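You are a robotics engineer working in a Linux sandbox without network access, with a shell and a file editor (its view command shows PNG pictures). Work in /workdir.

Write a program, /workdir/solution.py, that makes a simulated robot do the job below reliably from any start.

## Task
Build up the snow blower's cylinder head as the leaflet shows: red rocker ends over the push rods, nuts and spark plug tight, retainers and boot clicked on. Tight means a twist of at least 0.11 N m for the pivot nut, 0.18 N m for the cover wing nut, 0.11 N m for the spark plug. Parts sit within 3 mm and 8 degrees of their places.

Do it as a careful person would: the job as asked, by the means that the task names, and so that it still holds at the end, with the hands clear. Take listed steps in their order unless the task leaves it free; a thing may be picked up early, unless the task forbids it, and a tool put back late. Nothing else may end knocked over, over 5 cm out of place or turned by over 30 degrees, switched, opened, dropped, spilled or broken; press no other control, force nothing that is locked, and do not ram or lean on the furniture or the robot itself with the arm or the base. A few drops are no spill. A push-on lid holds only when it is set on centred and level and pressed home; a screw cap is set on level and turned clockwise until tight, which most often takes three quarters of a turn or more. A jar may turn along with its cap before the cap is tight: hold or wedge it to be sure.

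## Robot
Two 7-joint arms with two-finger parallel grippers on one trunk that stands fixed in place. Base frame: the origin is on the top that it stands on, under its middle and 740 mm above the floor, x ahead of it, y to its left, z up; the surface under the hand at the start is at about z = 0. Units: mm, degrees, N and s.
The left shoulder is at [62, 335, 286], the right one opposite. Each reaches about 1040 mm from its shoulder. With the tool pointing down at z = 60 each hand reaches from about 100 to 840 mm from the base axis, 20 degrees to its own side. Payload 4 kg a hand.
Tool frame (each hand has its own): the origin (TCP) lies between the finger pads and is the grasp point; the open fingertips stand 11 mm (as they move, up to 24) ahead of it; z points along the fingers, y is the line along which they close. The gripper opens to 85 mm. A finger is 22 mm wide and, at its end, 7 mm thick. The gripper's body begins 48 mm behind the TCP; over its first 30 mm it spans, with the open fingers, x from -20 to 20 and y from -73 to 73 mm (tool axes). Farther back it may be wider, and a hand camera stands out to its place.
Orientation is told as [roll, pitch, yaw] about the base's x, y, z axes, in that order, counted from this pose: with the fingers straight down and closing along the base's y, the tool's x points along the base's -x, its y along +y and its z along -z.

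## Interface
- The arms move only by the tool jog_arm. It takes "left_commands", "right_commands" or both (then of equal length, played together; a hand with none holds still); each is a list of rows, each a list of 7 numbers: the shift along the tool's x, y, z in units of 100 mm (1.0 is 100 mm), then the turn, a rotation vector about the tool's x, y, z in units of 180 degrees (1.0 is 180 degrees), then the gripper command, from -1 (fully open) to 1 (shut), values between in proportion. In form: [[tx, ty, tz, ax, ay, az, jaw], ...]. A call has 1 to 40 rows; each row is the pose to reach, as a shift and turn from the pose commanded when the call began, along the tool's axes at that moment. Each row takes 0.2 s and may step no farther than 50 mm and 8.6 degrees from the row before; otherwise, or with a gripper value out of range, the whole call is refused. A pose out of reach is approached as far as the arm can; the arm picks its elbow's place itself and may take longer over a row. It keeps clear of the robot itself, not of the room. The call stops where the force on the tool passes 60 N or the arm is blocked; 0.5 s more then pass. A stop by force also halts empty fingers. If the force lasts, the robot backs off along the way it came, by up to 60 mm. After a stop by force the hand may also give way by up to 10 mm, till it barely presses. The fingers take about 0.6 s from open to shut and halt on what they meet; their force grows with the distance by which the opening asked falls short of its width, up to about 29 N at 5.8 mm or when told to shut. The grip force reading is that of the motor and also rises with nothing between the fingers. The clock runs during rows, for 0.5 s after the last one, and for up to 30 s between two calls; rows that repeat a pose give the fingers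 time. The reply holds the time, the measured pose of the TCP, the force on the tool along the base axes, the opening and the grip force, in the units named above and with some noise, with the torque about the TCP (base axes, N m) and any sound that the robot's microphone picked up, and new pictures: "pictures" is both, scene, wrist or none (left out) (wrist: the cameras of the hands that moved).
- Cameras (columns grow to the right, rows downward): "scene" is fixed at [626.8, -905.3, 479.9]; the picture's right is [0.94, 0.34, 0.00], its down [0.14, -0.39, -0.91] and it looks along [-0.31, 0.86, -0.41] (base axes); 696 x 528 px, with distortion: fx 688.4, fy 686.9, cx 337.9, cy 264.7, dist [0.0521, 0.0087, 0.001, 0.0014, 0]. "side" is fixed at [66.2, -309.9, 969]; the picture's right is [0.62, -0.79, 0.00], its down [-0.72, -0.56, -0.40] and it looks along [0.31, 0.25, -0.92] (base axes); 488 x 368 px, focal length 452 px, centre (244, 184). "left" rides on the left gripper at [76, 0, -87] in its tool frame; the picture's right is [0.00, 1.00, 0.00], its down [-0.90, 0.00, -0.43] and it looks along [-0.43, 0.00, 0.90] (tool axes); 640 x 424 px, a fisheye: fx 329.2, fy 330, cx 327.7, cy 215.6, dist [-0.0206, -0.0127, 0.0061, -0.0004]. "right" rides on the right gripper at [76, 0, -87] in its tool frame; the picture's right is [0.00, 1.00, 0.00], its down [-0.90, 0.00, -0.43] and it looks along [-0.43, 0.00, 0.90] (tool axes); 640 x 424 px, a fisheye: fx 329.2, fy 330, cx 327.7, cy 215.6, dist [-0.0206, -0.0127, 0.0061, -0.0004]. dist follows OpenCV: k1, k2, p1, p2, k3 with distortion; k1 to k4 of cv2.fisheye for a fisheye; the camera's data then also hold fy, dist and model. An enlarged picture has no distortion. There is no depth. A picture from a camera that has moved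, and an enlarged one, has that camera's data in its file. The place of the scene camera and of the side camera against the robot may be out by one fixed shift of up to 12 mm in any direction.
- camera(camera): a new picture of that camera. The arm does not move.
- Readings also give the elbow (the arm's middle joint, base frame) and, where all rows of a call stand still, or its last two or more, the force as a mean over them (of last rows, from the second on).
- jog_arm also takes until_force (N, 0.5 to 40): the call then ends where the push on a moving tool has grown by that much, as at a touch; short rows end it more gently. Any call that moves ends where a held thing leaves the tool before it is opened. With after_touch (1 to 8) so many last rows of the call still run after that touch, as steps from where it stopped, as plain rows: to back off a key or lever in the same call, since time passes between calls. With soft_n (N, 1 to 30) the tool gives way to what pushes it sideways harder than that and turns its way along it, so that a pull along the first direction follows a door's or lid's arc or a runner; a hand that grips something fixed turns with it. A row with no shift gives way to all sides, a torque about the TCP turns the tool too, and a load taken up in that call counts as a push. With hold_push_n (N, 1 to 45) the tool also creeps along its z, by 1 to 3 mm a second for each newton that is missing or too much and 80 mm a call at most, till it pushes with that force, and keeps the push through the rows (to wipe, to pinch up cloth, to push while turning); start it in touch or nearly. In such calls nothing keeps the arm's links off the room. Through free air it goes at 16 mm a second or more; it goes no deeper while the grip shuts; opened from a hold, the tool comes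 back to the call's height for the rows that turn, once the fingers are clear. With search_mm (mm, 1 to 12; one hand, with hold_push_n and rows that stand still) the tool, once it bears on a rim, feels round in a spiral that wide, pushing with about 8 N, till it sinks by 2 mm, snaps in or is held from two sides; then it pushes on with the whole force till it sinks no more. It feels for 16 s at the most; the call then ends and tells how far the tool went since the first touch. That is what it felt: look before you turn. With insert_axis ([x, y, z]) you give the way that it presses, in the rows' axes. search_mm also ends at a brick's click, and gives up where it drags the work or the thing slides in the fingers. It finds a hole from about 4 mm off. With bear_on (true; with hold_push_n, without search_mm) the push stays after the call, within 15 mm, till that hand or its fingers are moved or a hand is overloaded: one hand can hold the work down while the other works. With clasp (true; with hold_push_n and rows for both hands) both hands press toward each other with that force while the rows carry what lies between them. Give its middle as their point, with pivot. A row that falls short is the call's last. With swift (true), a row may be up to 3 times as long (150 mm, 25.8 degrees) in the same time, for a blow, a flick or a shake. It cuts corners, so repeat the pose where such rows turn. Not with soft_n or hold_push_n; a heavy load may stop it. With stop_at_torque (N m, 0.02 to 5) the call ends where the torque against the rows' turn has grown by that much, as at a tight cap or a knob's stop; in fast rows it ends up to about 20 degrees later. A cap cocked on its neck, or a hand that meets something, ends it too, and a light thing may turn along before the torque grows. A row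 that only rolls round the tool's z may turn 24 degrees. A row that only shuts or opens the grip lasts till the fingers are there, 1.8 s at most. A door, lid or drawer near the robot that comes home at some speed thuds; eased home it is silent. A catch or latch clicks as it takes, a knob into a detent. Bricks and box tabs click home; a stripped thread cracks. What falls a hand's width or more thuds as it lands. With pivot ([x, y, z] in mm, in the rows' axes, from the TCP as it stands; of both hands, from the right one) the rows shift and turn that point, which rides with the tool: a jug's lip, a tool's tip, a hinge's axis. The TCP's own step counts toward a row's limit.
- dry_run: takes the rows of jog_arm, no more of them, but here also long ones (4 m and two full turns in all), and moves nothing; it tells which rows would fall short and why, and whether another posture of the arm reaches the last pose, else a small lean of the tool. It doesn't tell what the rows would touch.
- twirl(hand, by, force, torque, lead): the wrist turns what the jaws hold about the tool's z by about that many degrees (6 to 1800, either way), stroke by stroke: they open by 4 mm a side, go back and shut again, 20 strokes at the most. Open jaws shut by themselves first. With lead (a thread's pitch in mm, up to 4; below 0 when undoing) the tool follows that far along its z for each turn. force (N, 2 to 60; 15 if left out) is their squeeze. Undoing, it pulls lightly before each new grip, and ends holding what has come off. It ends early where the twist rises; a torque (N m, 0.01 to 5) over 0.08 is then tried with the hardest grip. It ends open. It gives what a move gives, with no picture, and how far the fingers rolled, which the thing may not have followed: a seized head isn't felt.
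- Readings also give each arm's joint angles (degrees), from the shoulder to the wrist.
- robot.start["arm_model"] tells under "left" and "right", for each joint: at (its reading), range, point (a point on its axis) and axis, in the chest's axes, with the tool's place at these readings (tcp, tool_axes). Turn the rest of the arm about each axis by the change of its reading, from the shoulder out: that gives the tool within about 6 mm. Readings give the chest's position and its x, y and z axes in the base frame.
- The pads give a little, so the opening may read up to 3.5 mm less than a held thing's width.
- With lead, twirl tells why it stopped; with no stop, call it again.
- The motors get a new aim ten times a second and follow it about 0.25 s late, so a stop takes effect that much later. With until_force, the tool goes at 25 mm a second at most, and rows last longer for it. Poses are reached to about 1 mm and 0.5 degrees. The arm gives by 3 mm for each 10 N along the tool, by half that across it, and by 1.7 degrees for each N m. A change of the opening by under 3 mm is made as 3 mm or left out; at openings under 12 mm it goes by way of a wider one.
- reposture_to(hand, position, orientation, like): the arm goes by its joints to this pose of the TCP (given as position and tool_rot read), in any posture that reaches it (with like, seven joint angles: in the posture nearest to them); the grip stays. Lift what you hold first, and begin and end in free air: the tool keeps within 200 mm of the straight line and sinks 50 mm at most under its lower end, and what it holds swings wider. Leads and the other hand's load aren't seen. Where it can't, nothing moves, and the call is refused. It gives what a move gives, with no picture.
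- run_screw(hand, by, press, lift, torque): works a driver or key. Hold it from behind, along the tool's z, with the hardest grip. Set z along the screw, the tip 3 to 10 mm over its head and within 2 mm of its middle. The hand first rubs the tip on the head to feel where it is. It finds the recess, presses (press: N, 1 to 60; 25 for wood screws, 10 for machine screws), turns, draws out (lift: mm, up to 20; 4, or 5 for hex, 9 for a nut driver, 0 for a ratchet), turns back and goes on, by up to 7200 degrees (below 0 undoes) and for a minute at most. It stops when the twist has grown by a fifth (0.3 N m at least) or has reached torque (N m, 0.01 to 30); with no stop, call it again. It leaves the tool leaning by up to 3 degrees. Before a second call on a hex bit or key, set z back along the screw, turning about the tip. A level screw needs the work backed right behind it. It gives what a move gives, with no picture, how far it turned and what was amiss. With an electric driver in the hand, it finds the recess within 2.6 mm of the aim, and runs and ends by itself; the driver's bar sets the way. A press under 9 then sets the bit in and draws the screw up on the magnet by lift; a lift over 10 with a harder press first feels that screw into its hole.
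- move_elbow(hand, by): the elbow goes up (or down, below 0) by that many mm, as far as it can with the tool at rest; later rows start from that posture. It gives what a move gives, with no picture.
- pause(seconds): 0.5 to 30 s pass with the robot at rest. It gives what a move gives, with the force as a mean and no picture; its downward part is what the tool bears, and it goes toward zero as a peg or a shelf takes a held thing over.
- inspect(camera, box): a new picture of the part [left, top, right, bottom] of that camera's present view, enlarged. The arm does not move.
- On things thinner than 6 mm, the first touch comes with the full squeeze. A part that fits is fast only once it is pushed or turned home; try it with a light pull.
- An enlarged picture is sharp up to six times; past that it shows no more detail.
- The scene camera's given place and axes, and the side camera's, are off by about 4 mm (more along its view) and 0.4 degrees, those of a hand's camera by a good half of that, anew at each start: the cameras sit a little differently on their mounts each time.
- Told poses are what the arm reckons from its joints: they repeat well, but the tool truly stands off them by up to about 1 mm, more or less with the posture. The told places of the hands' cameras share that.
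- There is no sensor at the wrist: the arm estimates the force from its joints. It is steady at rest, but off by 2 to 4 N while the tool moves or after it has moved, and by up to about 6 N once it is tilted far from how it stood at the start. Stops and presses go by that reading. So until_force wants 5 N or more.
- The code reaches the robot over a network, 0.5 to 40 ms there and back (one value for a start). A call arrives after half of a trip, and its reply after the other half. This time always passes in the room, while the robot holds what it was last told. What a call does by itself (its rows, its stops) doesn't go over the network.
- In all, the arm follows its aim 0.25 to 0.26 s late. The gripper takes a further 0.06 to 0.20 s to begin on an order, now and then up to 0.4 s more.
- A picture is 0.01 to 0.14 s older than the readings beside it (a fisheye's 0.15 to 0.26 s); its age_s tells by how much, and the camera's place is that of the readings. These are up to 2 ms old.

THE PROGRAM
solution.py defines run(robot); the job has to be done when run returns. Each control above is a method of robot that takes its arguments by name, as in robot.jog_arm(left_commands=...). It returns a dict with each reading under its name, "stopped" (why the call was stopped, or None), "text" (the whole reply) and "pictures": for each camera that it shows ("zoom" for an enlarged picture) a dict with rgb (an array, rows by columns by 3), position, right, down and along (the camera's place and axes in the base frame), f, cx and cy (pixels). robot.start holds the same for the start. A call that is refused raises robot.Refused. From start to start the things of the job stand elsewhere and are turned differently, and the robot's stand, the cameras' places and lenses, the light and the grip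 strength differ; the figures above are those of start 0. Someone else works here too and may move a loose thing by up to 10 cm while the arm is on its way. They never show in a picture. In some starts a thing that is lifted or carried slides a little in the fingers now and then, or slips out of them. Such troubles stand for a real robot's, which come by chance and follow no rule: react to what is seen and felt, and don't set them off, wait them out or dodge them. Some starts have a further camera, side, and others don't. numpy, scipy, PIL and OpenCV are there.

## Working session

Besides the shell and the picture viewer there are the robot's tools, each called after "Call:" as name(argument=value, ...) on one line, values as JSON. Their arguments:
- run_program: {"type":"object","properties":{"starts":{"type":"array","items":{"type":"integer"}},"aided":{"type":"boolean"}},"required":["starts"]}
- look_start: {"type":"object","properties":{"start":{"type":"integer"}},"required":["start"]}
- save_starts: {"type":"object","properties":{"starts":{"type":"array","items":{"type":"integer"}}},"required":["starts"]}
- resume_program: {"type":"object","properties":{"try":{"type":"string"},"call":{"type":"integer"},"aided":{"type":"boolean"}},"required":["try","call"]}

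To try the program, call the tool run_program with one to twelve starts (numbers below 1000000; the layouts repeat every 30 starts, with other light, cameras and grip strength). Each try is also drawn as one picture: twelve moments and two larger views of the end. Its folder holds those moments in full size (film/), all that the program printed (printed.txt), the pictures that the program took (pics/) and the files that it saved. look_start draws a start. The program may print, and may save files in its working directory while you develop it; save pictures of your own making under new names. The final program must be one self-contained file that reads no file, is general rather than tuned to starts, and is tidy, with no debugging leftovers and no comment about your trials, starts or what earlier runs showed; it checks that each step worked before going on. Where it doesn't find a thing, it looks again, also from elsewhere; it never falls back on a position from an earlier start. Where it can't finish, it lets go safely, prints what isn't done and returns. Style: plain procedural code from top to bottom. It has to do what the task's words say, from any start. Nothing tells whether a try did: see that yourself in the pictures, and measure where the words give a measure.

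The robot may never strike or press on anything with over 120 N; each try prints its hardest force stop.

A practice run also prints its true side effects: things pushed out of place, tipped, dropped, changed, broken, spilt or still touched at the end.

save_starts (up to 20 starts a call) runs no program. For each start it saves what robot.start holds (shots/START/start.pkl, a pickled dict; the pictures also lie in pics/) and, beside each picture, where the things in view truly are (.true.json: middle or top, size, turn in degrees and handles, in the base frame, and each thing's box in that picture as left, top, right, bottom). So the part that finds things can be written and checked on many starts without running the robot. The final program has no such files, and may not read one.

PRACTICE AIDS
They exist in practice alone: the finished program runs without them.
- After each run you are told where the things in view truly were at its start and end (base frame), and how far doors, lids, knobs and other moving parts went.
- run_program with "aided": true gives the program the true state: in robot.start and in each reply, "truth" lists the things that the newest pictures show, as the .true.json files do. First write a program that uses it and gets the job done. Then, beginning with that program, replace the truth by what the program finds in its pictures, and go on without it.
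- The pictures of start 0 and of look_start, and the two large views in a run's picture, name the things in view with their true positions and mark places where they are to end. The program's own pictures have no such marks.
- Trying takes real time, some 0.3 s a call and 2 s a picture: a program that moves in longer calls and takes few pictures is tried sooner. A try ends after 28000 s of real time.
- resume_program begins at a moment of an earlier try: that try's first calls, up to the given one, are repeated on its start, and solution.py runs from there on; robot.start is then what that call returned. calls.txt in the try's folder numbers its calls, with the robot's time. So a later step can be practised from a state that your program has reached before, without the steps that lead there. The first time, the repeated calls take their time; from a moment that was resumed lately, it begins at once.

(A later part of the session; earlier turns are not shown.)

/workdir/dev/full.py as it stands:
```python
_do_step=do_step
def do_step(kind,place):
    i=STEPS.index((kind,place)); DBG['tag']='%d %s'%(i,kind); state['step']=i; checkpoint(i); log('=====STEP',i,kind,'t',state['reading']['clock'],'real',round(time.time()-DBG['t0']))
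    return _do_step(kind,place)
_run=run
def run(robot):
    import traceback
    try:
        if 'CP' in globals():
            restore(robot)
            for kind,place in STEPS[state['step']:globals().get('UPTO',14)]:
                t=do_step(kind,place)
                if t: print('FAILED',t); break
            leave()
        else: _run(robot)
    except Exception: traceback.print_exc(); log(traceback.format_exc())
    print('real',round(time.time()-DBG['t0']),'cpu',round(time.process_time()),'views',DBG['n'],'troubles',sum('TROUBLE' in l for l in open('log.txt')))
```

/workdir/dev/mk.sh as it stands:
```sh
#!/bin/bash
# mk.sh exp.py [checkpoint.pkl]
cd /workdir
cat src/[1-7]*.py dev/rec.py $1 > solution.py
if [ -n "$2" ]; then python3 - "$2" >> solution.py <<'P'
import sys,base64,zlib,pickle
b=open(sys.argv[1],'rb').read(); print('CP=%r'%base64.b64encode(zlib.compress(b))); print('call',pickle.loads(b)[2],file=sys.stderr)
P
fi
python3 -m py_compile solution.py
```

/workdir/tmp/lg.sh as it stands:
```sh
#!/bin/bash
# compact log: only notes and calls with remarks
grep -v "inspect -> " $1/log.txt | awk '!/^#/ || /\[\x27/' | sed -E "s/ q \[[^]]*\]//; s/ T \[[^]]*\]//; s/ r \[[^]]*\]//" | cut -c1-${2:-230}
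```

View /workdir/tmp/m.png

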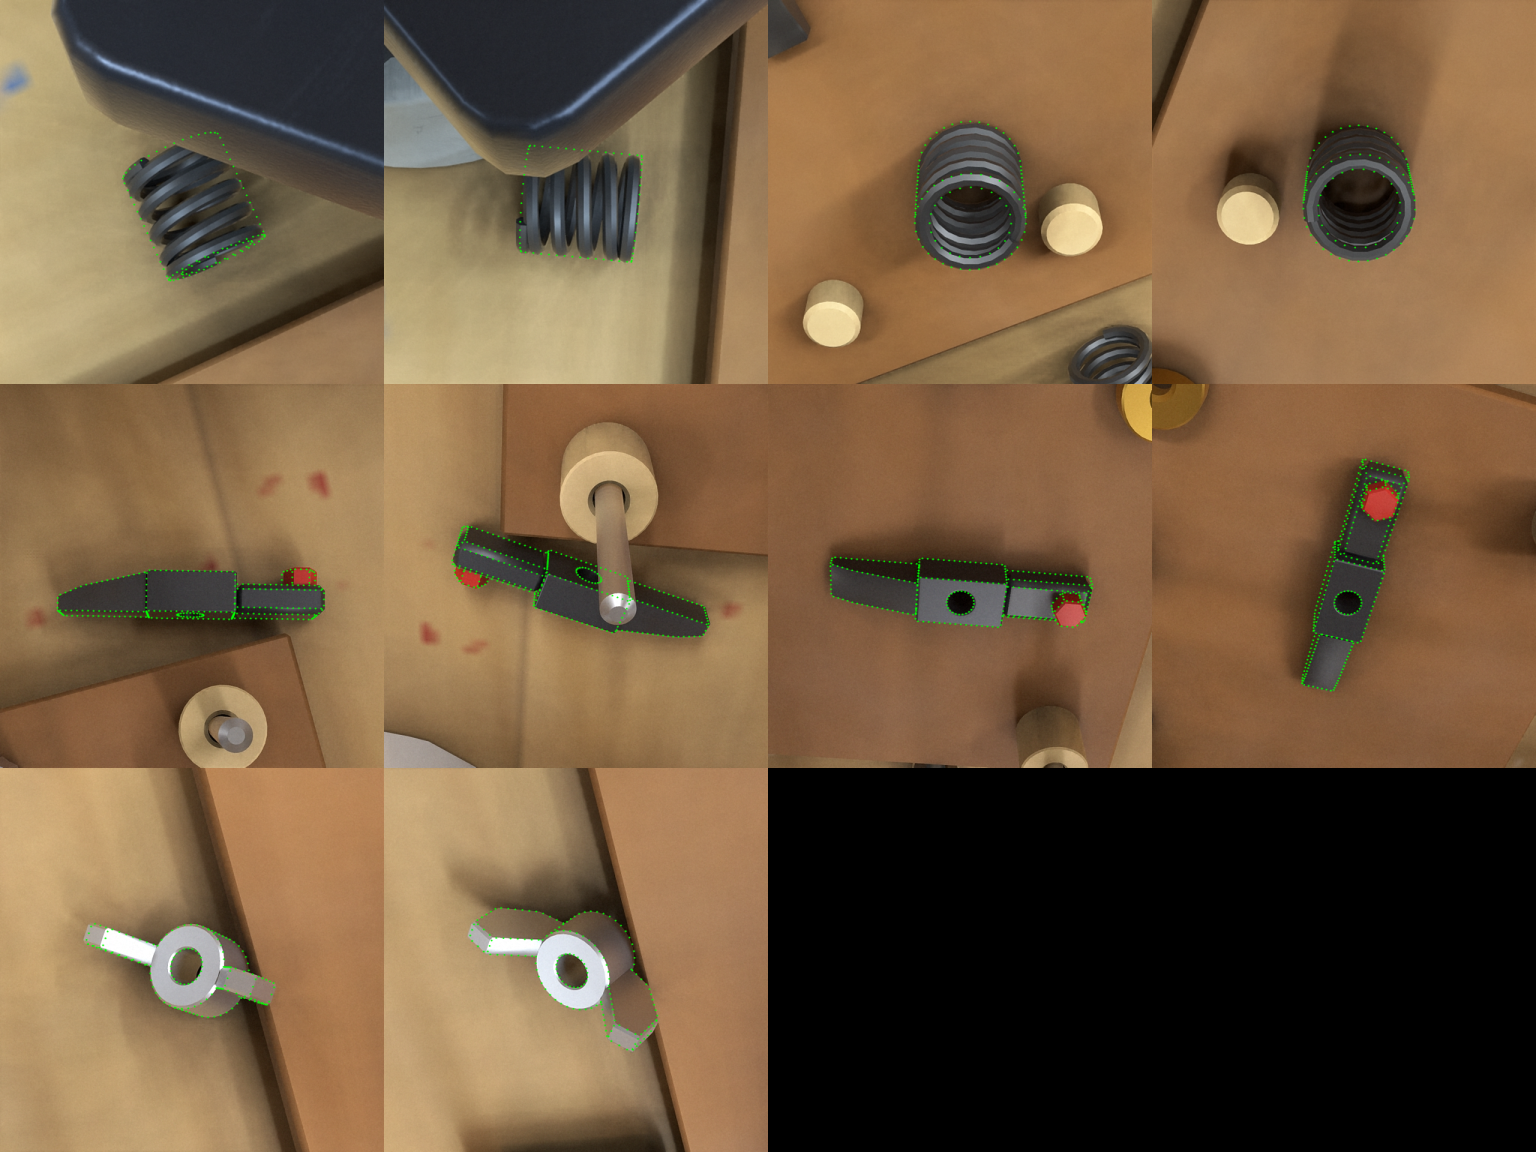

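```bash
cd /workdir/dev; export OMP_NUM_THREADS=1; timeout 300 python3 -W ignore mock.py worlds/0 worlds/8; cd ..; dev/mk.sh dev/full.py
```

```text
0  spr r1 spr r1 ret r2>l1 ret l1 rod l1 rod l1 roc l1 roc l2>l1 nut r1[84] nut r1[84] plu r2>r1[320] cov r1 win r1[320] boo r3>r2>r1 t 790 pics 160
8  spr r1 spr r1 ret r2>l1 ret r1 rod r1 rod r1 roc r1 roc r1 nut r2>l1[84] nut l1[80] plu l2>r1[320] cov r1 win r1[320] boo r2>r1 t 830 pics 156
```

Call:
run_program(starts=[0,1,5,8,9,13,16,17,18,21,25,28])

```text
start 0: the program ran to its end; ended at 1556 s after 906 calls; force stops 0; side effects: none; picture: runs/019_start0/film.png
truly, at the start (base frame, mm): cylinder head middle [354.0, -170.0, 72.0], turned -45.0 degrees; valve spring middle [139.0, -81.0, 11.0], turned -70.0 degrees; push rod middle [187.0, 110.0, 45.0], turned -45.0 degrees; rocker arm middle [182.0, 60.0, 19.0], turned 59.0 degrees; valve spring middle [183.0, -112.0, 11.0], turned 39.0 degrees; push rod middle [301.0, -4.0, 45.0], turned -45.0 degrees; rocker arm middle [289.0, 56.0, 15.0], turned -103.0 degrees; valve cover middle [522.0, -390.0, 52.0], turned -99.0 degrees; spring retainer middle [81.0, 17.0, 16.0], turned 26.0 degrees; pivot nut middle [167.0, 132.0, 7.0], turned -173.0 degrees; spring retainer middle [214.0, -90.0, 16.0], turned -45.0 degrees; pivot nut middle [263.0, 1.0, 19.0], turned -141.0 degrees; cover wing nut middle [414.0, -341.0, 9.0], turned 160.0 degrees; spark plug middle [543.0, -194.0, 14.0], turned 15.0 degrees; plug boot middle [495.0, -258.0, 22.0], turned 58.0 degrees; parts board middle [541.0, -329.0, 12.0], turned -45.0 degrees
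truly, at the end (base frame, mm): cylinder head middle [349.0, -165.0, 72.0], turned -48.0 degrees; valve spring middle [295.0, -149.0, 63.0], turned -140.0 degrees; push rod middle [370.0, -145.0, 53.0], turned -122.0 degrees; rocker arm middle [317.0, -130.0, 93.0], turned -49.0 degrees; valve spring middle [326.0, -185.0, 63.0], turned 70.0 degrees; push rod middle [339.0, -109.0, 53.0], turned -116.0 degrees; rocker arm middle [348.0, -165.0, 93.0], turned -48.0 degrees; valve cover middle [333.0, -148.0, 92.0], turned -48.0 degrees; spring retainer middle [294.0, -149.0, 78.0], turned 21.0 degrees; pivot nut middle [317.0, -129.0, 104.0], turned -18.0 degrees; spring retainer middle [327.0, -185.0, 78.0], turned -66.0 degrees; pivot nut middle [349.0, -165.0, 104.0], turned -95.0 degrees; cover wing nut middle [333.0, -147.0, 140.0], turned 75.0 degrees; spark plug middle [393.0, -214.0, 74.0], turned -28.0 degrees; plug boot middle [393.0, -214.0, 94.0], turned -17.0 degrees; parts board middle [541.0, -329.0, 12.0], turned -45.0 degrees
The cylinder head is built up.
real 3283 cpu 88 views 201 troubles 2

start 1: the program ran to its end; ended at 920 s after 396 calls; force stops 0; side effects: none; picture: runs/019_start1/film.png
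truly, at the start (base frame, mm): cylinder head middle [358.0, -238.0, 72.0], turned -49.0 degrees; valve spring middle [128.0, -129.0, 11.0], turned -43.0 degrees; push rod middle [187.0, 39.0, 45.0], turned -45.0 degrees; rocker arm middle [271.0, 16.0, 7.0], turned -17.0 degrees; valve spring middle [209.0, -107.0, 23.0], turned 66.0 degrees; push rod middle [301.0, -74.0, 45.0], turned -45.0 degrees; rocker arm middle [270.0, -101.0, 19.0], turned -121.0 degrees; valve cover middle [506.0, -517.0, 49.0], turned -81.0 degrees; spring retainer middle [117.0, -31.0, 16.0], turned 73.0 degrees; pivot nut middle [123.0, 28.0, 8.0], turned -137.0 degrees; spring retainer middle [66.0, -42.0, 10.0], turned -125.0 degrees; pivot nut middle [213.0, -23.0, 19.0], turned -40.0 degrees; cover wing nut middle [432.0, -409.0, 21.0], turned 81.0 degrees; spark plug middle [594.0, -309.0, 9.0], turned 35.0 degrees; plug boot middle [477.0, -355.0, 22.0], turned -41.0 degrees; leaflet middle [637.0, -139.0, 133.0], turned -45.0 degrees
truly, at the end (base frame, mm): cylinder head middle [358.0, -238.0, 72.0], turned -49.0 degrees; valve spring middle [305.0, -222.0, 63.0], turned 103.0 degrees; push rod middle [187.0, 39.0, 45.0], turned -45.0 degrees; rocker arm middle [271.0, 16.0, 7.0], turned -17.0 degrees; valve spring middle [336.0, -258.0, 63.0], turned 82.0 degrees; push rod middle [301.0, -74.0, 45.0], turned -45.0 degrees; rocker arm middle [270.0, -101.0, 19.0], turned -121.0 degrees; valve cover middle [506.0, -517.0, 49.0], turned -81.0 degrees; spring retainer middle [117.0, -31.0, 16.0], turned 73.0 degrees; pivot nut middle [123.0, 28.0, 8.0], turned -137.0 degrees; spring retainer middle [66.0, -43.0, 10.0], turned -125.0 degrees; pivot nut middle [213.0, -23.0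, 19.0], turned -40.0 degrees; cover wing nut middle [432.0, -409.0, 21.0], turned 81.0 degrees; spark plug middle [594.0, -309.0, 9.0], turned 35.0 degrees; plug boot middle [477.0, -355.0, 22.0], turned -41.0 degrees; parts board middle [541.0, -400.0, 12.0], turned -45.0 degrees
Not finished: the right hand was stopped on its way. Still to be fitted: spring, retainer, retainer, rod, rod, rocker, rocker, nut, nut, plug, cover, wing nut, boot.
real 1591 cpu 91 views 145 troubles 8

start 5: the program ran to its end; ended at 206 s after 100 calls; force stops 0; side effects: none; picture: runs/019_start5/film.png
truly, at the start (base frame, mm): cylinder head middle [354.0, -170.0, 72.0], turned -45.0 degrees; valve spring middle [116.0, -42.0, 11.0], turned 138.0 degrees; push rod middle [187.0, 110.0, 45.0], turned -45.0 degrees; rocker arm middle [201.0, 48.0, 19.0], turned -45.0 degrees; valve spring middle [154.0, -100.0, 10.0], turned 139.0 degrees; push rod middle [301.0, -4.0, 45.0], turned -45.0 degrees; rocker arm middle [239.0, 10.0, 19.0], turned -45.0 degrees; valve cover middle [579.0, -382.0, 52.0], turned -56.0 degrees; spring retainer middle [101.0, 23.0, 16.0], turned -45.0 degrees; pivot nut middle [257.0, 90.0, 7.0], turned 87.0 degrees; spring retainer middle [214.0, -90.0, 16.0], turned -45.0 degrees; pivot nut middle [257.0, -47.0, 19.0], turned -45.0 degrees; cover wing nut middle [463.0, -359.0, 21.0], turned 121.0 degrees; spark plug middle [438.0, -288.0, 22.0], turned 77.0 degrees; plug boot middle [482.0, -426.0, 20.0], turned -137.0 degrees; leaflet middle [675.0, -109.0, 133.0], turned -50.0 degrees
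truly, at the end (base frame, mm): cylinder head middle [354.0, -170.0, 72.0], turned -45.0 degrees; valve spring middle [333.0, -190.0, 63.0], turned 68.0 degrees; push rod middle [187.0, 110.0, 45.0], turned -45.0 degrees; rocker arm middle [201.0, 48.0, 19.0], turned -45.0 degrees; valve spring middle [154.0, -100.0, 10.0], turned 139.0 degrees; push rod middle [301.0, -4.0, 45.0], turned -45.0 degrees; rocker arm middle [239.0, 10.0, 19.0], turned -45.0 degrees; valve cover middle [579.0, -382.0, 52.0], turned -56.0 degrees; spring retainer middle [101.0, 23.0, 16.0], turned -45.0 degrees; pivot nut middle [257.0, 90.0, 7.0], turned 87.0 degrees; spring retainer middle [214.0, -90.0, 16.0], turned -45.0 degrees; pivot nut middle [257.0, -47.0, 19.0], turned -45.0 degrees; cover wing nut middle [463.0, -359.0, 21.0], turned 121.0 degrees; spark plug middle [438.0, -288.0, 22.0], turned 77.0 degrees; plug boot middle [482.0, -426.0, 20.0], turned -137.0 degrees; parts board middle [552.0, -342.0, 12.0], turned -56.0 degrees
Not finished: the right hand was stopped on its way. Still to be fitted: spring, spring, retainer, retainer, rod, rod, rocker, rocker, nut, nut, plug, cover, wing nut, boot.
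real 377 cpu 30 views 27 troubles 8

start 8: the program ran to its end; ended at 211 s after 99 calls; force stops 0; side effects: none; picture: runs/019_start8/film.png
truly, at the start (base frame, mm): cylinder head middle [317.0, -76.0, 72.0], turned -109.0 degrees; valve spring middle [68.0, 57.0, 23.0], turned -45.0 degrees; push rod middle [117.0, 180.0, 45.0], turned -45.0 degrees; rocker arm middle [182.0, 16.0, 19.0], turned -134.0 degrees; valve spring middle [106.0, 18.0, 23.0], turned -45.0 degrees; push rod middle [230.0, 67.0, 45.0], turned -45.0 degrees; rocker arm middle [165.0, 113.0, 19.0], turned -27.0 degrees; valve cover middle [525.0, -305.0, 52.0], turned -52.0 degrees; spring retainer middle [1.0, 83.0, 11.0], turned 68.0 degrees; pivot nut middle [235.0, 121.0, 8.0], turned -46.0 degrees; spring retainer middle [38.0, 165.0, 4.0], turned -58.0 degrees; pivot nut middle [199.0, 60.0, 19.0], turned -45.0 degrees; cover wing nut middle [441.0, -248.0, 21.0], turned 126.0 degrees; spark plug middle [553.0, -208.0, 22.0], turned 92.0 degrees; plug boot middle [432.0, -316.0, 22.0], turned 171.0 degrees; parts board middle [496.0, -267.0, 12.0], turned -52.0 degrees
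truly, at the end (base frame, mm): cylinder head middle [317.0, -76.0, 72.0], turned -109.0 degrees; valve spring middle [290.0, -66.0, 63.0], turned -97.0 degrees; push rod middle [117.0, 180.0, 45.0], turned -45.0 degrees; rocker arm middle [182.0, 16.0, 19.0], turned -134.0 degrees; valve spring middle [106.0, 18.0, 23.0], turned -45.0 degrees; push rod middle [230.0, 67.0, 45.0], turned -45.0 degrees; rocker arm middle [165.0, 113.0, 19.0], turned -27.0 degrees; valve cover middle [525.0, -305.0, 52.0], turned -52.0 degrees; spring retainer middle [1.0, 83.0, 11.0], turned 68.0 degrees; pivot nut middle [235.0, 121.0, 8.0], turned -46.0 degrees; spring retainer middle [38.0, 165.0, 4.0], turned -58.0 degrees; pivot nut middle [199.0, 60.0, 19.0], turned -45.0 degrees; cover wing nut middle [441.0, -248.0, 21.0], turned 126.0 degrees; spark plug middle [553.0, -208.0, 22.0], turned 92.0 degrees; plug boot middle [432.0, -316.0, 22.0], turned 171.0 degrees; leaflet middle [567.0, 21.0, 133.0], turned -47.0 degrees
Not finished: no free way for the left hand. Still to be fitted: spring, spring, retainer, retainer, rod, rod, rocker, rocker, nut, nut, plug, cover, wing nut, boot.
real 380 cpu 27 views 33 troubles 8

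start 9: the program ran to its end; ended at 135 s after 67 calls; force stops 0; side effects: none; picture: runs/019_start9/film.png
truly, at the start (base frame, mm): cylinder head middle [336.0, -183.0, 72.0], turned -46.0 degrees; valve spring middle [139.0, -78.0, 11.0], turned -171.0 degrees; push rod middle [187.0, 110.0, 45.0], turned -45.0 degrees; rocker arm middle [201.0, 48.0, 19.0], turned -45.0 degrees; valve spring middle [177.0, -52.0, 23.0], turned -45.0 degrees; push rod middle [301.0, -4.0, 45.0], turned -45.0 degrees; rocker arm middle [239.0, 10.0, 19.0], turned -45.0 degrees; valve cover middle [549.0, -385.0, 52.0], turned -127.0 degrees; spring retainer middle [97.0, 6.0, 16.0], turned -51.0 degrees; pivot nut middle [136.0, 74.0, 19.0], turned -85.0 degrees; spring retainer middle [214.0, -90.0, 16.0], turned -45.0 degrees; pivot nut middle [257.0, -47.0, 19.0], turned -45.0 degrees; cover wing nut middle [450.0, -323.0, 21.0], turned -45.0 degrees; spark plug middle [467.0, -235.0, 22.0], turned -55.0 degrees; plug boot middle [432.0, -369.0, 10.0], turned -123.0 degrees; parts board middle [541.0, -329.0, 12.0], turned -45.0 degrees
truly, at the end (base frame, mm): cylinder head middle [336.0, -183.0, 72.0], turned -46.0 degrees; valve spring middle [139.0, -78.0, 11.0], turned -171.0 degrees; push rod middle [187.0, 110.0, 45.0], turned -45.0 degrees; rocker arm middle [201.0, 48.0, 19.0], turned -45.0 degrees; valve spring middle [177.0, -52.0, 23.0], turned -45.0 degrees; push rod middle [301.0, -4.0, 45.0], turned -45.0 degrees; rocker arm middle [239.0, 10.0, 19.0], turned -45.0 degrees; valve cover middle [549.0, -385.0, 52.0], turned -127.0 degrees; spring retainer middle [97.0, 6.0, 16.0], turned -51.0 degrees; pivot nut middle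 [136.0, 74.0, 19.0], turned -85.0 degrees; spring retainer middle [214.0, -90.0, 16.0], turned -45.0 degrees; pivot nut middle [257.0, -47.0, 19.0], turned -45.0 degrees; cover wing nut middle [450.0, -323.0, 21.0], turned -45.0 degrees; spark plug middle [467.0, -235.0, 22.0], turned -55.0 degrees; plug boot middle [432.0, -369.0, 10.0], turned -123.0 degrees; parts board middle [541.0, -329.0, 12.0], turned -45.0 degrees
Not finished: the right hand was stopped on its way. Still to be fitted: spring, spring, retainer, retainer, rod, rod, rocker, rocker, nut, nut, plug, cover, wing nut, boot.
real 217 cpu 19 views 15 troubles 8

start 13: the program ran to its end; ended at 22 s after 9 calls; force stops 0; side effects: none; picture: runs/019_start13/film.png
truly, at the start (base frame, mm): cylinder head middle [283.0, -99.0, 72.0], turned -45.0 degrees; valve spring middle [65.0, 79.0, 23.0], turned 128.0 degrees; push rod middle [117.0, 180.0, 45.0], turned -45.0 degrees; rocker arm middle [130.0, 119.0, 19.0], turned -45.0 degrees; valve spring middle [104.0, -42.0, 10.0], turned -45.0 degrees; push rod middle [230.0, 67.0, 45.0], turned -45.0 degrees; rocker arm middle [168.0, 81.0, 19.0], turned -45.0 degrees; valve cover middle [494.0, -331.0, 52.0], turned -7.0 degrees; spring retainer middle [-7.0, 68.0, 4.0], turned -177.0 degrees; pivot nut middle [73.0, 136.0, 19.0], turned -45.0 degrees; spring retainer middle [178.0, -21.0, 11.0], turned 60.0 degrees; pivot nut middle [280.0, 70.0, 8.0], turned 89.0 degrees; cover wing nut middle [409.0, -260.0, 21.0], turned 82.0 degrees; spark plug middle [431.0, -128.0, 14.0], turned 109.0 degrees; plug boot middle [448.0, -221.0, 22.0], turned -106.0 degrees; leaflet middle [559.0, -23.0, 133.0], turned -39.0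 degrees
truly, at the end (base frame, mm): cylinder head middle [283.0, -99.0, 72.0], turned -45.0 degrees; valve spring middle [65.0, 79.0, 23.0], turned 128.0 degrees; push rod middle [117.0, 180.0, 45.0], turned -45.0 degrees; rocker arm middle [130.0, 119.0, 19.0], turned -45.0 degrees; valve spring middle [104.0, -42.0, 10.0], turned -45.0 degrees; push rod middle [230.0, 67.0, 45.0], turned -45.0 degrees; rocker arm middle [168.0, 81.0, 19.0], turned -45.0 degrees; valve cover middle [494.0, -331.0, 52.0], turned -7.0 degrees; spring retainer middle [-7.0, 68.0, 4.0], turned -177.0 degrees; pivot nut middle [73.0, 136.0, 19.0], turned -45.0 degrees; spring retainer middle [178.0, -21.0, 11.0], turned 60.0 degrees; pivot nut middle [280.0, 70.0, 8.0], turned 89.0 degrees; cover wing nut middle [409.0, -260.0, 21.0], turned 82.0 degrees; spark plug middle [431.0, -128.0, 14.0], turned 109.0 degrees; plug boot middle [448.0, -221.0, 22.0], turned -106.0 degrees; parts board middle [131.0, 81.0, 16.0], turned -45.0 degrees
Not finished: the left hand was stopped on its way. Still to be fitted: spring, spring, retainer, retainer, rod, rod, rocker, rocker, nut, nut, plug, cover, wing nut, boot.
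real 35 cpu 2 views 3 troubles 0

start 16: the program ran to its end; ended at 1753 s after 1159 calls; force stops 1, the hardest at 60 N; side effects: none; picture: runs/019_start16/film.png
truly, at the start (base frame, mm): cylinder head middle [284.0, -211.0, 72.0], turned -137.0 degrees; valve spring middle [135.0, -70.0, 11.0], turned -115.0 degrees; push rod middle [187.0, 110.0, 45.0], turned -45.0 degrees; rocker arm middle [244.0, 85.0, 19.0], turned 46.0 degrees; valve spring middle [177.0, -52.0, 23.0], turned -45.0 degrees; push rod middle [301.0, -4.0, 45.0], turned -45.0 degrees; rocker arm middle [239.0, 10.0, 19.0], turned -45.0 degrees; valve cover middle [559.0, -342.0, 52.0], turned 138.0 degrees; spring retainer middle [101.0, 23.0, 16.0], turned -45.0 degrees; pivot nut middle [181.0, 146.0, 7.0], turned 36.0 degrees; spring retainer middle [233.0, -89.0, 16.0], turned -177.0 degrees; pivot nut middle [328.0, -17.0, 7.0], turned -82.0 degrees; cover wing nut middle [480.0, -303.0, 21.0], turned -151.0 degrees; spark plug middle [503.0, -258.0, 22.0], turned -90.0 degrees; plug boot middle [477.0, -420.0, 10.0], turned 179.0 degrees; parts board middle [541.0, -329.0, 12.0], turned -45.0 degrees
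truly, at the end (base frame, mm): cylinder head middle [282.0, -210.0, 72.0], turned -138.0 degrees; valve spring middle [261.0, -188.0, 63.0], turned 179.0 degrees; push rod middle [302.0, -233.0, 53.0], turned -166.0 degrees; rocker arm middle [317.0, -178.0, 93.0], turned -143.0 degrees; valve spring middle [297.0, -155.0, 63.0], turned -9.0 degrees; push rod middle [336.0, -200.0, 53.0], turned -165.0 degrees; rocker arm middle [282.0, -211.0, 93.0], turned -139.0 degrees; valve cover middle [559.0, -342.0, 52.0], turned 138.0 degrees; spring retainer middle [297.0, -156.0, 78.0], turned -120.0 degrees; pivot nut middle [282.0, -210.0, 104.0], turned -73.0 degrees; spring retainer middle [261.0, -188.0, 78.0], turned 116.0 degrees; pivot nut middle [316.0, -178.0, 104.0], turned 158.0 degrees; cover wing nut middle [480.0, -303.0, 21.0], turned -151.0 degrees; spark plug middle [503.0, -258.0, 22.0], turned -90.0 degrees; plug boot middle [477.0, -420.0, 10.0], turned 179.0 degrees; parts board middle [541.0, -329.0, 12.0], turned -45.0 degrees
Not finished: the nut does not get tight. Still to be fitted: nut, plug, cover, wing nut, boot.
real 3753 cpu 69 views 183 troubles 13

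start 17: the program ran to its end; ended at 1099 s after 522 calls; force stops 0; side effects: none; picture: runs/019_start17/film.png
truly, at the start (base frame, mm): cylinder head middle [210.0, -31.0, 72.0], turned 5.0 degrees; valve spring middle [229.0, 257.0, 23.0], turned 27.0 degrees; push rod middle [360.0, 295.0, 45.0], turned -90.0 degrees; rocker arm middle [326.0, 242.0, 19.0], turned -90.0 degrees; valve spring middle [192.0, 197.0, 10.0], turned -93.0 degrees; push rod middle [360.0, 135.0, 45.0], turned -90.0 degrees; rocker arm middle [377.0, 203.0, 19.0], turned -94.0 degrees; valve cover middle [300.0, -313.0, 52.0], turned -90.0 degrees; spring retainer middle [251.0, 324.0, 10.0], turned 140.0 degrees; pivot nut middle [298.0, 295.0, 19.0], turned -90.0 degrees; spring retainer middle [238.0, 135.0, 16.0], turned -90.0 degrees; pivot nut middle [335.0, 102.0, 8.0], turned 180.0 degrees; cover wing nut middle [222.0, -208.0, 21.0], turned -40.0 degrees; spark plug middle [299.0, -169.0, 22.0], turned -99.0 degrees; plug boot middle [189.0, -276.0, 10.0], turned -158.0 degrees; leaflet middle [533.0, -158.0, 133.0], turned -97.0 degrees
truly, at the end (base frame, mm): cylinder head middle [210.0, -31.0, 72.0], turned 5.0 degrees; valve spring middle [212.0, -60.0, 63.0], turned 27.0 degrees; push rod middle [207.0, -1.0, 53.0], turned 153.0 degrees; rocker arm middle [210.0, -31.0, 93.0], turned 1.0 degrees; valve spring middle [165.0, -65.0, 63.0], turned 90.0 degrees; push rod middle [160.0, -5.0, 53.0], turned -120.0 degrees; rocker arm middle [371.0, 26.0, 7.0], turned 4.0 degrees; valve cover middle [300.0, -313.0, 52.0], turned -90.0 degrees; spring retainer middle [165.0, -65.0, 78.0], turned -52.0 degrees; pivot nut middle [298.0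, 295.0, 19.0], turned -90.0 degrees; spring retainer middle [213.0, -61.0, 78.0], turned -60.0 degrees; pivot nut middle [335.0, 102.0, 8.0], turned 180.0 degrees; cover wing nut middle [222.0, -208.0, 21.0], turned -40.0 degrees; spark plug middle [299.0, -169.0, 22.0], turned -99.0 degrees; plug boot middle [189.0, -276.0, 10.0], turned -158.0 degrees; parts board middle [300.0, -265.0, 12.0], turned -90.0 degrees
Not finished: no free way for the right hand. Still to be fitted: rocker, rocker, nut, nut, plug, cover, wing nut, boot.
real 1946 cpu 89 views 177 troubles 9

start 18: the program ran to its end; ended at 286 s after 134 calls; force stops 0; side effects: none; picture: runs/019_start18/film.png
truly, at the start (base frame, mm): cylinder head middle [396.0, -263.0, 72.0], turned 137.0 degrees; valve spring middle [99.0, -174.0, 11.0], turned 139.0 degrees; push rod middle [187.0, -32.0, 45.0], turned -45.0 degrees; rocker arm middle [201.0, -93.0, 19.0], turned -45.0 degrees; valve spring middle [156.0, -192.0, 23.0], turned 169.0 degrees; push rod middle [301.0, -145.0, 45.0], turned -45.0 degrees; rocker arm middle [231.0, -124.0, 19.0], turned -73.0 degrees; valve cover middle [584.0, -515.0, 52.0], turned -49.0 degrees; spring retainer middle [101.0, -118.0, 16.0], turned -45.0 degrees; pivot nut middle [141.0, -108.0, 19.0], turned 30.0 degrees; spring retainer middle [214.0, -231.0, 16.0], turned -45.0 degrees; pivot nut middle [242.0, -212.0, 19.0], turned 140.0 degrees; cover wing nut middle [513.0, -561.0, 21.0], turned -52.0 degrees; spark plug middle [465.0, -423.0, 22.0], turned -106.0 degrees; plug boot middle [428.0, -515.0, 10.0], turned -155.0 degrees; parts board middle [553.0, -479.0, 12.0], turned -49.0 degrees
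truly, at the end (base frame, mm): cylinder head middle [396.0, -263.0, 72.0], turned 137.0 degrees; valve spring middle [417.0, -242.0, 63.0], turned 175.0 degrees; push rod middle [187.0, -32.0, 45.0], turned -45.0 degrees; rocker arm middle [201.0, -93.0, 19.0], turned -45.0 degrees; valve spring middle [452.0, -274.0, 63.0], turned 40.0 degrees; push rod middle [301.0, -145.0, 45.0], turned -45.0 degrees; rocker arm middle [231.0, -124.0, 19.0], turned -73.0 degrees; valve cover middle [584.0, -515.0, 52.0], turned -49.0 degrees; spring retainer middle [101.0, -118.0, 16.0], turned -45.0 degrees; pivot nut middle [141.0, -108.0, 19.0], turned 30.0 degrees; spring retainer middle [214.0, -231.0, 16.0], turned -45.0 degrees; pivot nut middle [242.0, -212.0, 19.0], turned 140.0 degrees; cover wing nut middle [513.0, -561.0, 21.0], turned -52.0 degrees; spark plug middle [465.0, -423.0, 22.0], turned -106.0 degrees; plug boot middle [428.0, -515.0, 10.0], turned -155.0 degrees; parts board middle [202.0, -131.0, 16.0], turned -45.0 degrees
Not finished: the spring is not where it was seen. Still to be fitted: spring, retainer, retainer, rod, rod, rocker, rocker, nut, nut, plug, cover, wing nut, boot.
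real 515 cpu 63 views 42 troubles 8

start 21: the program ran to its end; ended at 1250 s after 513 calls; force stops 0; side effects: none; picture: runs/019_start21/film.png
truly, at the start (base frame, mm): cylinder head middle [375.0, -116.0, 72.0], turned -121.0 degrees; valve spring middle [144.0, -80.0, 11.0], turned 10.0 degrees; push rod middle [187.0, 110.0, 45.0], turned -45.0 degrees; rocker arm middle [213.0, 159.0, 5.0], turned 56.0 degrees; valve spring middle [110.0, -48.0, 11.0], turned 156.0 degrees; push rod middle [301.0, -4.0, 45.0], turned -45.0 degrees; rocker arm middle [264.0, 20.0, 19.0], turned 163.0 degrees; valve cover middle [573.0, -348.0, 52.0], turned 41.0 degrees; spring retainer middle [165.0, 71.0, 16.0], turned -158.0 degrees; pivot nut middle [113.0, 92.0, 8.0], turned -131.0 degrees; spring retainer middle [204.0, -103.0, 16.0], turned 97.0 degrees; pivot nut middle [90.0, 21.0, 19.0], turned -143.0 degrees; cover wing nut middle [508.0, -438.0, 10.0], turned -99.0 degrees; spark plug middle [507.0, -263.0, 22.0], turned 8.0 degrees; plug boot middle [471.0, -414.0, 10.0], turned -67.0 degrees; parts board middle [541.0, -329.0, 12.0], turned -45.0 degrees
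truly, at the end (base frame, mm): cylinder head middle [375.0, -116.0, 72.0], turned -121.0 degrees; valve spring middle [348.0, -101.0, 63.0], turned -45.0 degrees; push rod middle [187.0, 110.0, 45.0], turned -45.0 degrees; rocker arm middle [213.0, 159.0, 5.0], turned 56.0 degrees; valve spring middle [285.0, -286.0, 11.0], turned 165.0 degrees; push rod middle [301.0, -4.0, 45.0], turned -45.0 degrees; rocker arm middle [264.0, 20.0, 19.0], turned 163.0 degrees; valve cover middle [573.0, -348.0, 52.0], turned 41.0 degrees; spring retainer middle [165.0, 71.0, 16.0], turned -158.0 degrees; pivot nut middle [113.0, 92.0, 8.0], turned -131.0 degrees; spring retainer middle [204.0, -103.0, 16.0], turned 97.0 degrees; pivot nut middle [90.0, 21.0, 19.0], turned -143.0 degrees; cover wing nut middle [508.0, -438.0, 10.0], turned -99.0 degrees; spark plug middle [507.0, -263.0, 22.0], turned 8.0 degrees; plug boot middle [471.0, -414.0, 10.0], turned -67.0 degrees; parts board middle [541.0, -329.0, 12.0], turned -45.0 degrees
Not finished: no free way for the right hand. Still to be fitted: spring, spring, retainer, retainer, rod, rod, rocker, rocker, nut, nut, plug, cover, wing nut, boot.
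real 2266 cpu 91 views 171 troubles 8

start 25: the program ran to its end; ended at 305 s after 145 calls; force stops 0; side effects: none; picture: runs/019_start25/film.png
truly, at the start (base frame, mm): cylinder head middle [397.0, -124.0, 72.0], turned -129.0 degrees; valve spring middle [136.0, -63.0, 11.0], turned 52.0 degrees; push rod middle [187.0, 110.0, 45.0], turned -45.0 degrees; rocker arm middle [201.0, 48.0, 19.0], turned -45.0 degrees; valve spring middle [177.0, -109.0, 11.0], turned -166.0 degrees; push rod middle [301.0, -4.0, 45.0], turned -45.0 degrees; rocker arm middle [239.0, 10.0, 19.0], turned -45.0 degrees; valve cover middle [578.0, -375.0, 52.0], turned 142.0 degrees; spring retainer middle [91.0, -8.0, 11.0], turned -77.0 degrees; pivot nut middle [144.0, 87.0, 19.0], turned 61.0 degrees; spring retainer middle [214.0, -90.0, 16.0], turned -45.0 degrees; pivot nut middle [262.0, -63.0, 19.0], turned -154.0 degrees; cover wing nut middle [467.0, -409.0, 9.0], turned 16.0 degrees; spark plug middle [453.0, -249.0, 15.0], turned 172.0 degrees; plug boot middle [473.0, -309.0, 22.0], turned 131.0 degrees; parts board middle [541.0, -329.0, 12.0], turned -45.0 degrees
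truly, at the end (base frame, mm): cylinder head middle [397.0, -124.0, 72.0], turned -129.0 degrees; valve spring middle [374.0, -105.0, 63.0], turned 4.0 degrees; push rod middle [187.0, 110.0, 45.0], turned -45.0 degrees; rocker arm middle [201.0, 48.0, 19.0], turned -45.0 degrees; valve spring middle [177.0, -109.0, 11.0], turned -166.0 degrees; push rod middle [301.0, -4.0, 45.0], turned -45.0 degrees; rocker arm middle [239.0, 10.0, 19.0], turned -45.0 degrees; valve cover middle [578.0, -375.0, 52.0], turned 142.0 degrees; spring retainer middle [91.0, -8.0, 11.0], turned -77.0 degrees; pivot nut middle [144.0, 87.0, 19.0], turned 61.0 degrees; spring retainer middle [214.0, -90.0, 16.0], turned -45.0 degrees; pivot nut middle [262.0, -63.0, 19.0], turned -154.0 degrees; cover wing nut middle [467.0, -409.0, 9.0], turned 16.0 degrees; spark plug middle [453.0, -249.0, 15.0], turned 172.0 degrees; plug boot middle [473.0, -309.0, 22.0], turned 131.0 degrees; parts board middle [541.0, -329.0, 12.0], turned -45.0 degrees
Not finished: the right hand was stopped on its way. Still to be fitted: spring, spring, retainer, retainer, rod, rod, rocker, rocker, nut, nut, plug, cover, wing nut, boot.
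real 518 cpu 33 views 48 troubles 8

start 28: the program ran to its end; ended at 2069 s after 1258 calls; force stops 0; side effects: none; picture: runs/019_start28/film.png
truly, at the start (base frame, mm): cylinder head middle [357.0, -257.0, 72.0], turned -42.0 degrees; valve spring middle [184.0, -99.0, 23.0], turned 177.0 degrees; push rod middle [187.0, 39.0, 45.0], turned -45.0 degrees; rocker arm middle [234.0, 49.0, 7.0], turned -9.0 degrees; valve spring middle [112.0, -113.0, 11.0], turned 54.0 degrees; push rod middle [301.0, -74.0, 45.0], turned -45.0 degrees; rocker arm middle [77.0, -63.0, 17.0], turned 110.0 degrees; valve cover middle [588.0, -457.0, 52.0], turned -46.0 degrees; spring retainer middle [223.0, -31.0, 16.0], turned 39.0 degrees; pivot nut middle [106.0, -1.0, 8.0], turned -146.0 degrees; spring retainer middle [276.0, -140.0, 10.0], turned -64.0 degrees; pivot nut middle [172.0, 16.0, 19.0], turned -44.0 degrees; cover wing nut middle [479.0, -441.0, 21.0], turned -127.0 degrees; spark plug middle [626.0, -352.0, 15.0], turned 44.0 degrees; plug boot middle [532.0, -395.0, 22.0], turned -53.0 degrees; leaflet middle [622.0, -124.0, 133.0], turned -41.0 degrees
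truly, at the end (base frame, mm): cylinder head middle [353.0, -265.0, 72.0], turned -43.0 degrees; valve spring middle [333.0, -287.0, 63.0], turned -145.0 degrees; push rod middle [374.0, -243.0, 53.0], turned -72.0 degrees; rocker arm middle [317.0, -233.0, 93.0], turned -47.0 degrees; valve spring middle [298.0, -255.0, 63.0], turned -151.0 degrees; push rod middle [338.0, -210.0, 53.0], turned -44.0 degrees; rocker arm middle [353.0, -265.0, 93.0], turned -43.0 degrees; valve cover middle [336.0, -249.0, 92.0], turned -43.0 degrees; spring retainer middle [297.0, -255.0, 78.0], turned 12.0 degrees; pivot nut middle [318.0, -232.0, 104.0], turned -164.0 degrees; spring retainer middle [333.0, -287.0, 78.0], turned -33.0 degrees; pivot nut middle [353.0, -265.0, 104.0], turned -8.0 degrees; cover wing nut middle [335.0, -249.0, 140.0], turned -104.0 degrees; spark plug middle [402.0, -310.0, 74.0], turned -163.0 degrees; plug boot middle [402.0, -310.0, 94.0], turned 159.0 degrees; parts board middle [554.0, -422.0, 12.0], turned -46.0 degrees
The cylinder head is built up.
real 4291 cpu 93 views 230 troubles 5
```

```bash
cd /workdir; for s in 13 9 5 8 18 25; do echo "=== $s"; tmp/lg.sh runs/019_start$s 210 | grep -v "^site\|^found\|^rod in\|^board\|CHECKP" | awk '!seen[substr($0,1,60)]++' | sed -n '4,22p'; done; tmp/lg.sh runs/019_start13 300
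```

```text
=== 13
=== 9
=====STEP 0 spring t 78.5 real 148
#36 jog_arm right {'right_commands': 22} t 88.1 p [187.3, -117.7, 135.3] F [0.0, 0.9, 1.3] g 85.2 0.0 ['right hand out of reach, approached as far as the arm can: row 18 (row 18: joint 1 at its end (1 is at the
TROUBLE the right hand was stopped on its way
#40 jog_arm right {'right_commands': 5} t 94.3 p [169.6, -106.9, 151.9] F [0.7, 1.8, -0.3] g 85.2 0.0 ['right hand out of reach, approached as far as the arm can: row 2 (row 2: joint 1 at its end (1 is at the s
#44 jog_arm right {'right_commands': 4} t 100.0 p [162.4, -102.4, 158.7] F [2.0, 0.8, 1.7] g 85.2 0.1 ['right hand out of reach, approached as far as the arm can: row 1 (row 1: joint 1 at its end (1 is at the s
#48 jog_arm right {'right_commands': 4} t 105.4 p [157.5, -99.9, 161.8] F [1.6, 2.2, 0.8] g 85.2 0.2 ['right hand out of reach, approached as far as the arm can: row 1 (row 1: joint 1 at its end (1 is at the sh
#52 jog_arm right {'right_commands': 4} t 110.8 p [154.8, -97.3, 164.3] F [0.4, 1.4, -0.2] g 85.2 0.1 ['right hand out of reach, approached as far as the arm can: row 1 (row 1: joint 1 at its end (1 is at the s
#56 jog_arm right {'right_commands': 4} t 116.0 p [152.7, -96.9, 164.5] F [1.7, 0.5, 2.3] g 85.2 0.0 ['right hand out of reach, approached as far as the arm can: row 1 (row 1: joint 1 at its end (1 is at the sh
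#60 jog_arm right {'right_commands': 4} t 121.3 p [152.3, -95.5, 166.8] F [0.7, 1.9, 1.2] g 85.2 0.1 ['right hand out of reach, approached as far as the arm can: row 1 (row 1: joint 1 at its end (1 is at the sh
#64 jog_arm right {'right_commands': 4} t 127.0 p [152.1, -93.7, 166.9] F [1.0, 1.0, 1.7] g 85.2 0.0 ['right hand out of reach, approached as far as the arm can: row 1 (row 1: joint 1 at its end (1 is at the sh
=== 5
=====STEP 0 spring t 84.0 real 156
examine spring 1 0.71 (array([116.13, -42.34,  11.18]), array([0., 0., 1.]))
PLAN spring 1 ('right', 1, array([-0.71,  0.71,  0.  ,  0.  ,  0.71,  0.71,  0.  ,  0.  ,  0.  ,  0.  , -1.  , 27.34]), 2.3, 4.0)
standoff 0.63 [-0.12 -0.66  0.1  -0.2  -0.21 -0.02]
gap 20.3 20
head 0.61 [ 0.79  0.64 -0.05  0.05 -0.08  0.04]
in hand 0.63 [-2.58  0.29  2.32  0.83 -0.46 -0.03]
head 0.6 [ 0.26 -0.46 -0.04  0.04 -0.07 -0.02]
line up 5.8 0.9
#53 jog_arm right {'right_commands': 17, 'until_force': 7} t 115.1 p [332.9, -190.0, 98.1] F [-1.3, -1.5, -1.9] g 19.9 39.9 ['stopped in row 16 (right hand): TOUCH']
landed 4.16
#54 jog_arm right {'right_commands': 3, 'hold_push_n': 8, 'search_mm': 3} t 118.5 p [332.2, -189.7, 91.1] F [-0.8, -1.8, 1.6] g 19.9 39.8 ['the right tool went since the first touch: [-1.0, 0.2, -5.3]', 'stoppe
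searched -2.82
head 0.58 [-1.04  0.75  1.87  0.04  0.07 -0.05]
on seat spring 1 0.72 [ 0.72  0.41 -2.8 ] 0.2 -43
TROUBLE the spring is not down on its seat
examine spring 1 0 True
forget spring 1 [ 331.88 -191.1    63.05]
TROUBLE the spring is not where it was seen
=== 8
=====STEP 0 spring t 72.2 real 130
examine spring 1 0.79 (array([68.16, 56.83, 23.23]), array([-0.,  0.,  1.]))
PLAN spring 1 ('right', 1, array([ 0.87,  0.5 ,  0.  ,  0.  ,  0.5 , -0.87,  0.  ,  0.  ,  0.  ,  0.  , -1.  , 19.34]), 4.0, 1.6)
standoff 0.7 [ 0.18  0.11 -0.   -0.2   0.19  0.01]
gap 20.3 20
head 0.69 [ 0.38 -0.37 -0.01 -0.04  0.    0.16]
in hand 0.73 [-0.67  0.12  0.38 -0.05 -1.18 -0.27]
head 0.66 [-0.24  0.36  0.05 -0.02 -0.08 -0.08]
line up 1.3 1.6
#53 jog_arm right {'right_commands': 18, 'until_force': 7} t 108.2 p [288.7, -66.3, 82.1] F [0.4, 0.5, 1.8] g 20.0 28.7 ['stopped in row 18 (right hand): TOUCH']
landed -0.28
head 0.66 [-0.97 -0.5   1.5  -0.16  0.05  0.01]
on seat spring 1 0.74 [ 0.07  0.49 -2.58] 1.1 90
TROUBLE the spring is not down on its seat
examine spring 1 0 True
forget spring 1 [289.08 -66.52  62.04]
TROUBLE the spring is not where it was seen
TROUBLE no free way for the left hand
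=== 18
=====STEP 0 spring t 76.8 real 138
examine spring 1 0.62 (array([  98.4 , -173.97,   12.66]), array([0.08, 0.03, 1.  ]))
PLAN spring 1 ('left', 1, array([-0.87, -0.5 ,  0.  ,  0.  , -0.5 ,  0.87,  0.  ,  0.  , -0.  ,  0.  , -1.  , 19.34]), 4.0, 1.6)
standoff 0.53 [ 0.41  0.05  0.31  0.03 -0.39  0.09]
gap 20.4 20
head 0.7 [ 0.03 -0.52  3.81 -0.14  0.02  0.28]
in hand 0.74 [-0.97  0.06 -0.76 -0.38 -4.75 -0.12]
head 0.7 [ 0.24  0.44 -0.05 -0.04 -0.   -0.05]
line up 0.8 5.1
landed -1.28
head 0.68 [-0.65  1.51 -2.68  0.14  0.13  0.1 ]
on seat spring 1 0.69 [-0.69 -0.03  0.19] 0.4 -86
=====STEP 1 spring t 123.6 real 241
examine spring 2 0.6 (array([ 157.16, -191.37,   22.14]), array([-0.,  0.,  1.]))
PLAN spring 2 ('left', 2, array([ 0.8 , -0.5 , -0.33,  7.07, -0.46, -0.87,  0.19, -4.08, -0.38,  0.  , -0.92, 19.71]), 3.4, np.float64(3.5))
standoff 0.45 [-0.37 -0.61 -0.02  0.04 -0.08  0.05]
gap 20.0 20
in hand 0.6 [-5.47  0.07  2.26  0.71 -0.13 -0.78]
#77 jog_arm left {'left_commands': 27} t 186.9 p [263.6, -459.7, 193.7] F [2.5, 0.2, -1.1] g 32.0 0.1 ['left hand out of reach, approached as far as the arm can: row 3 (row 3: joint 4 at its end (1 is at the sh
=== 25
=====STEP 0 spring t 79.2 real 138
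examine spring 1 0.73 (array([136.62, -63.58,  11.32]), array([-0.,  0.,  1.]))
PLAN spring 1 ('right', 1, array([ 0.87,  0.5 ,  0.  , -3.46,  0.5 , -0.87,  0.  , -2.  ,  0.  ,  0.  , -1.  , 19.34]), 3.5, 1.3)
standoff 0.65 [-0.78  0.04  0.12  0.06 -0.22 -0.15]
gap 19.7 20
head 0.61 [-0.33  0.14  0.08 -0.    0.02  0.02]
in hand 0.67 [-0.84  0.02  0.15  0.17 -1.28  0.11]
head 0.6 [ 0.3  -0.28 -0.42 -0.03 -0.07 -0.04]
line up 1.3 1.1
#53 jog_arm right {'right_commands': 17, 'until_force': 7} t 115.0 p [368.9, -104.6, 82.5] F [-0.8, 0.8, 3.2] g 19.7 29.3 ['stopped in row 17 (right hand): TOUCH']
landed -1.17
head 0.58 [-0.71 -0.07  0.08 -0.14  0.08  0.11]
on seat spring 1 0.65 [ 0.06  0.25 -2.42] 0.7 87
TROUBLE the spring is not down on its seat
examine spring 1 0 True
forget spring 1 [ 372.57 -105.3    61.99]
TROUBLE the spring is not where it was seen
#128 jog_arm right {'right_commands': 33} t 284.7 p [458.0, -194.1, 296.3] F [1.2, -2.1, 0.6] g 85.3 0.1 ['right hand out of reach, approached as far as the arm can: row 31 (row 31: joint 1, 6 at its end (1 is 
TROUBLE the right hand was stopped on its way
furnishings [0.59 0.73 0.65 0.85]
#8 jog_arm left {'left_commands': 7} t 16.4 p [353.7, -39.5, 254.5] F [1.3, -1.0, -2.0] g 85.1 0.1 ['the left upper arm leant on something, up to 35 N', 'stopped in row 5 (left hand): the arm was blocked (upper arm on something outside); the commanded pose is now the measured one']
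```

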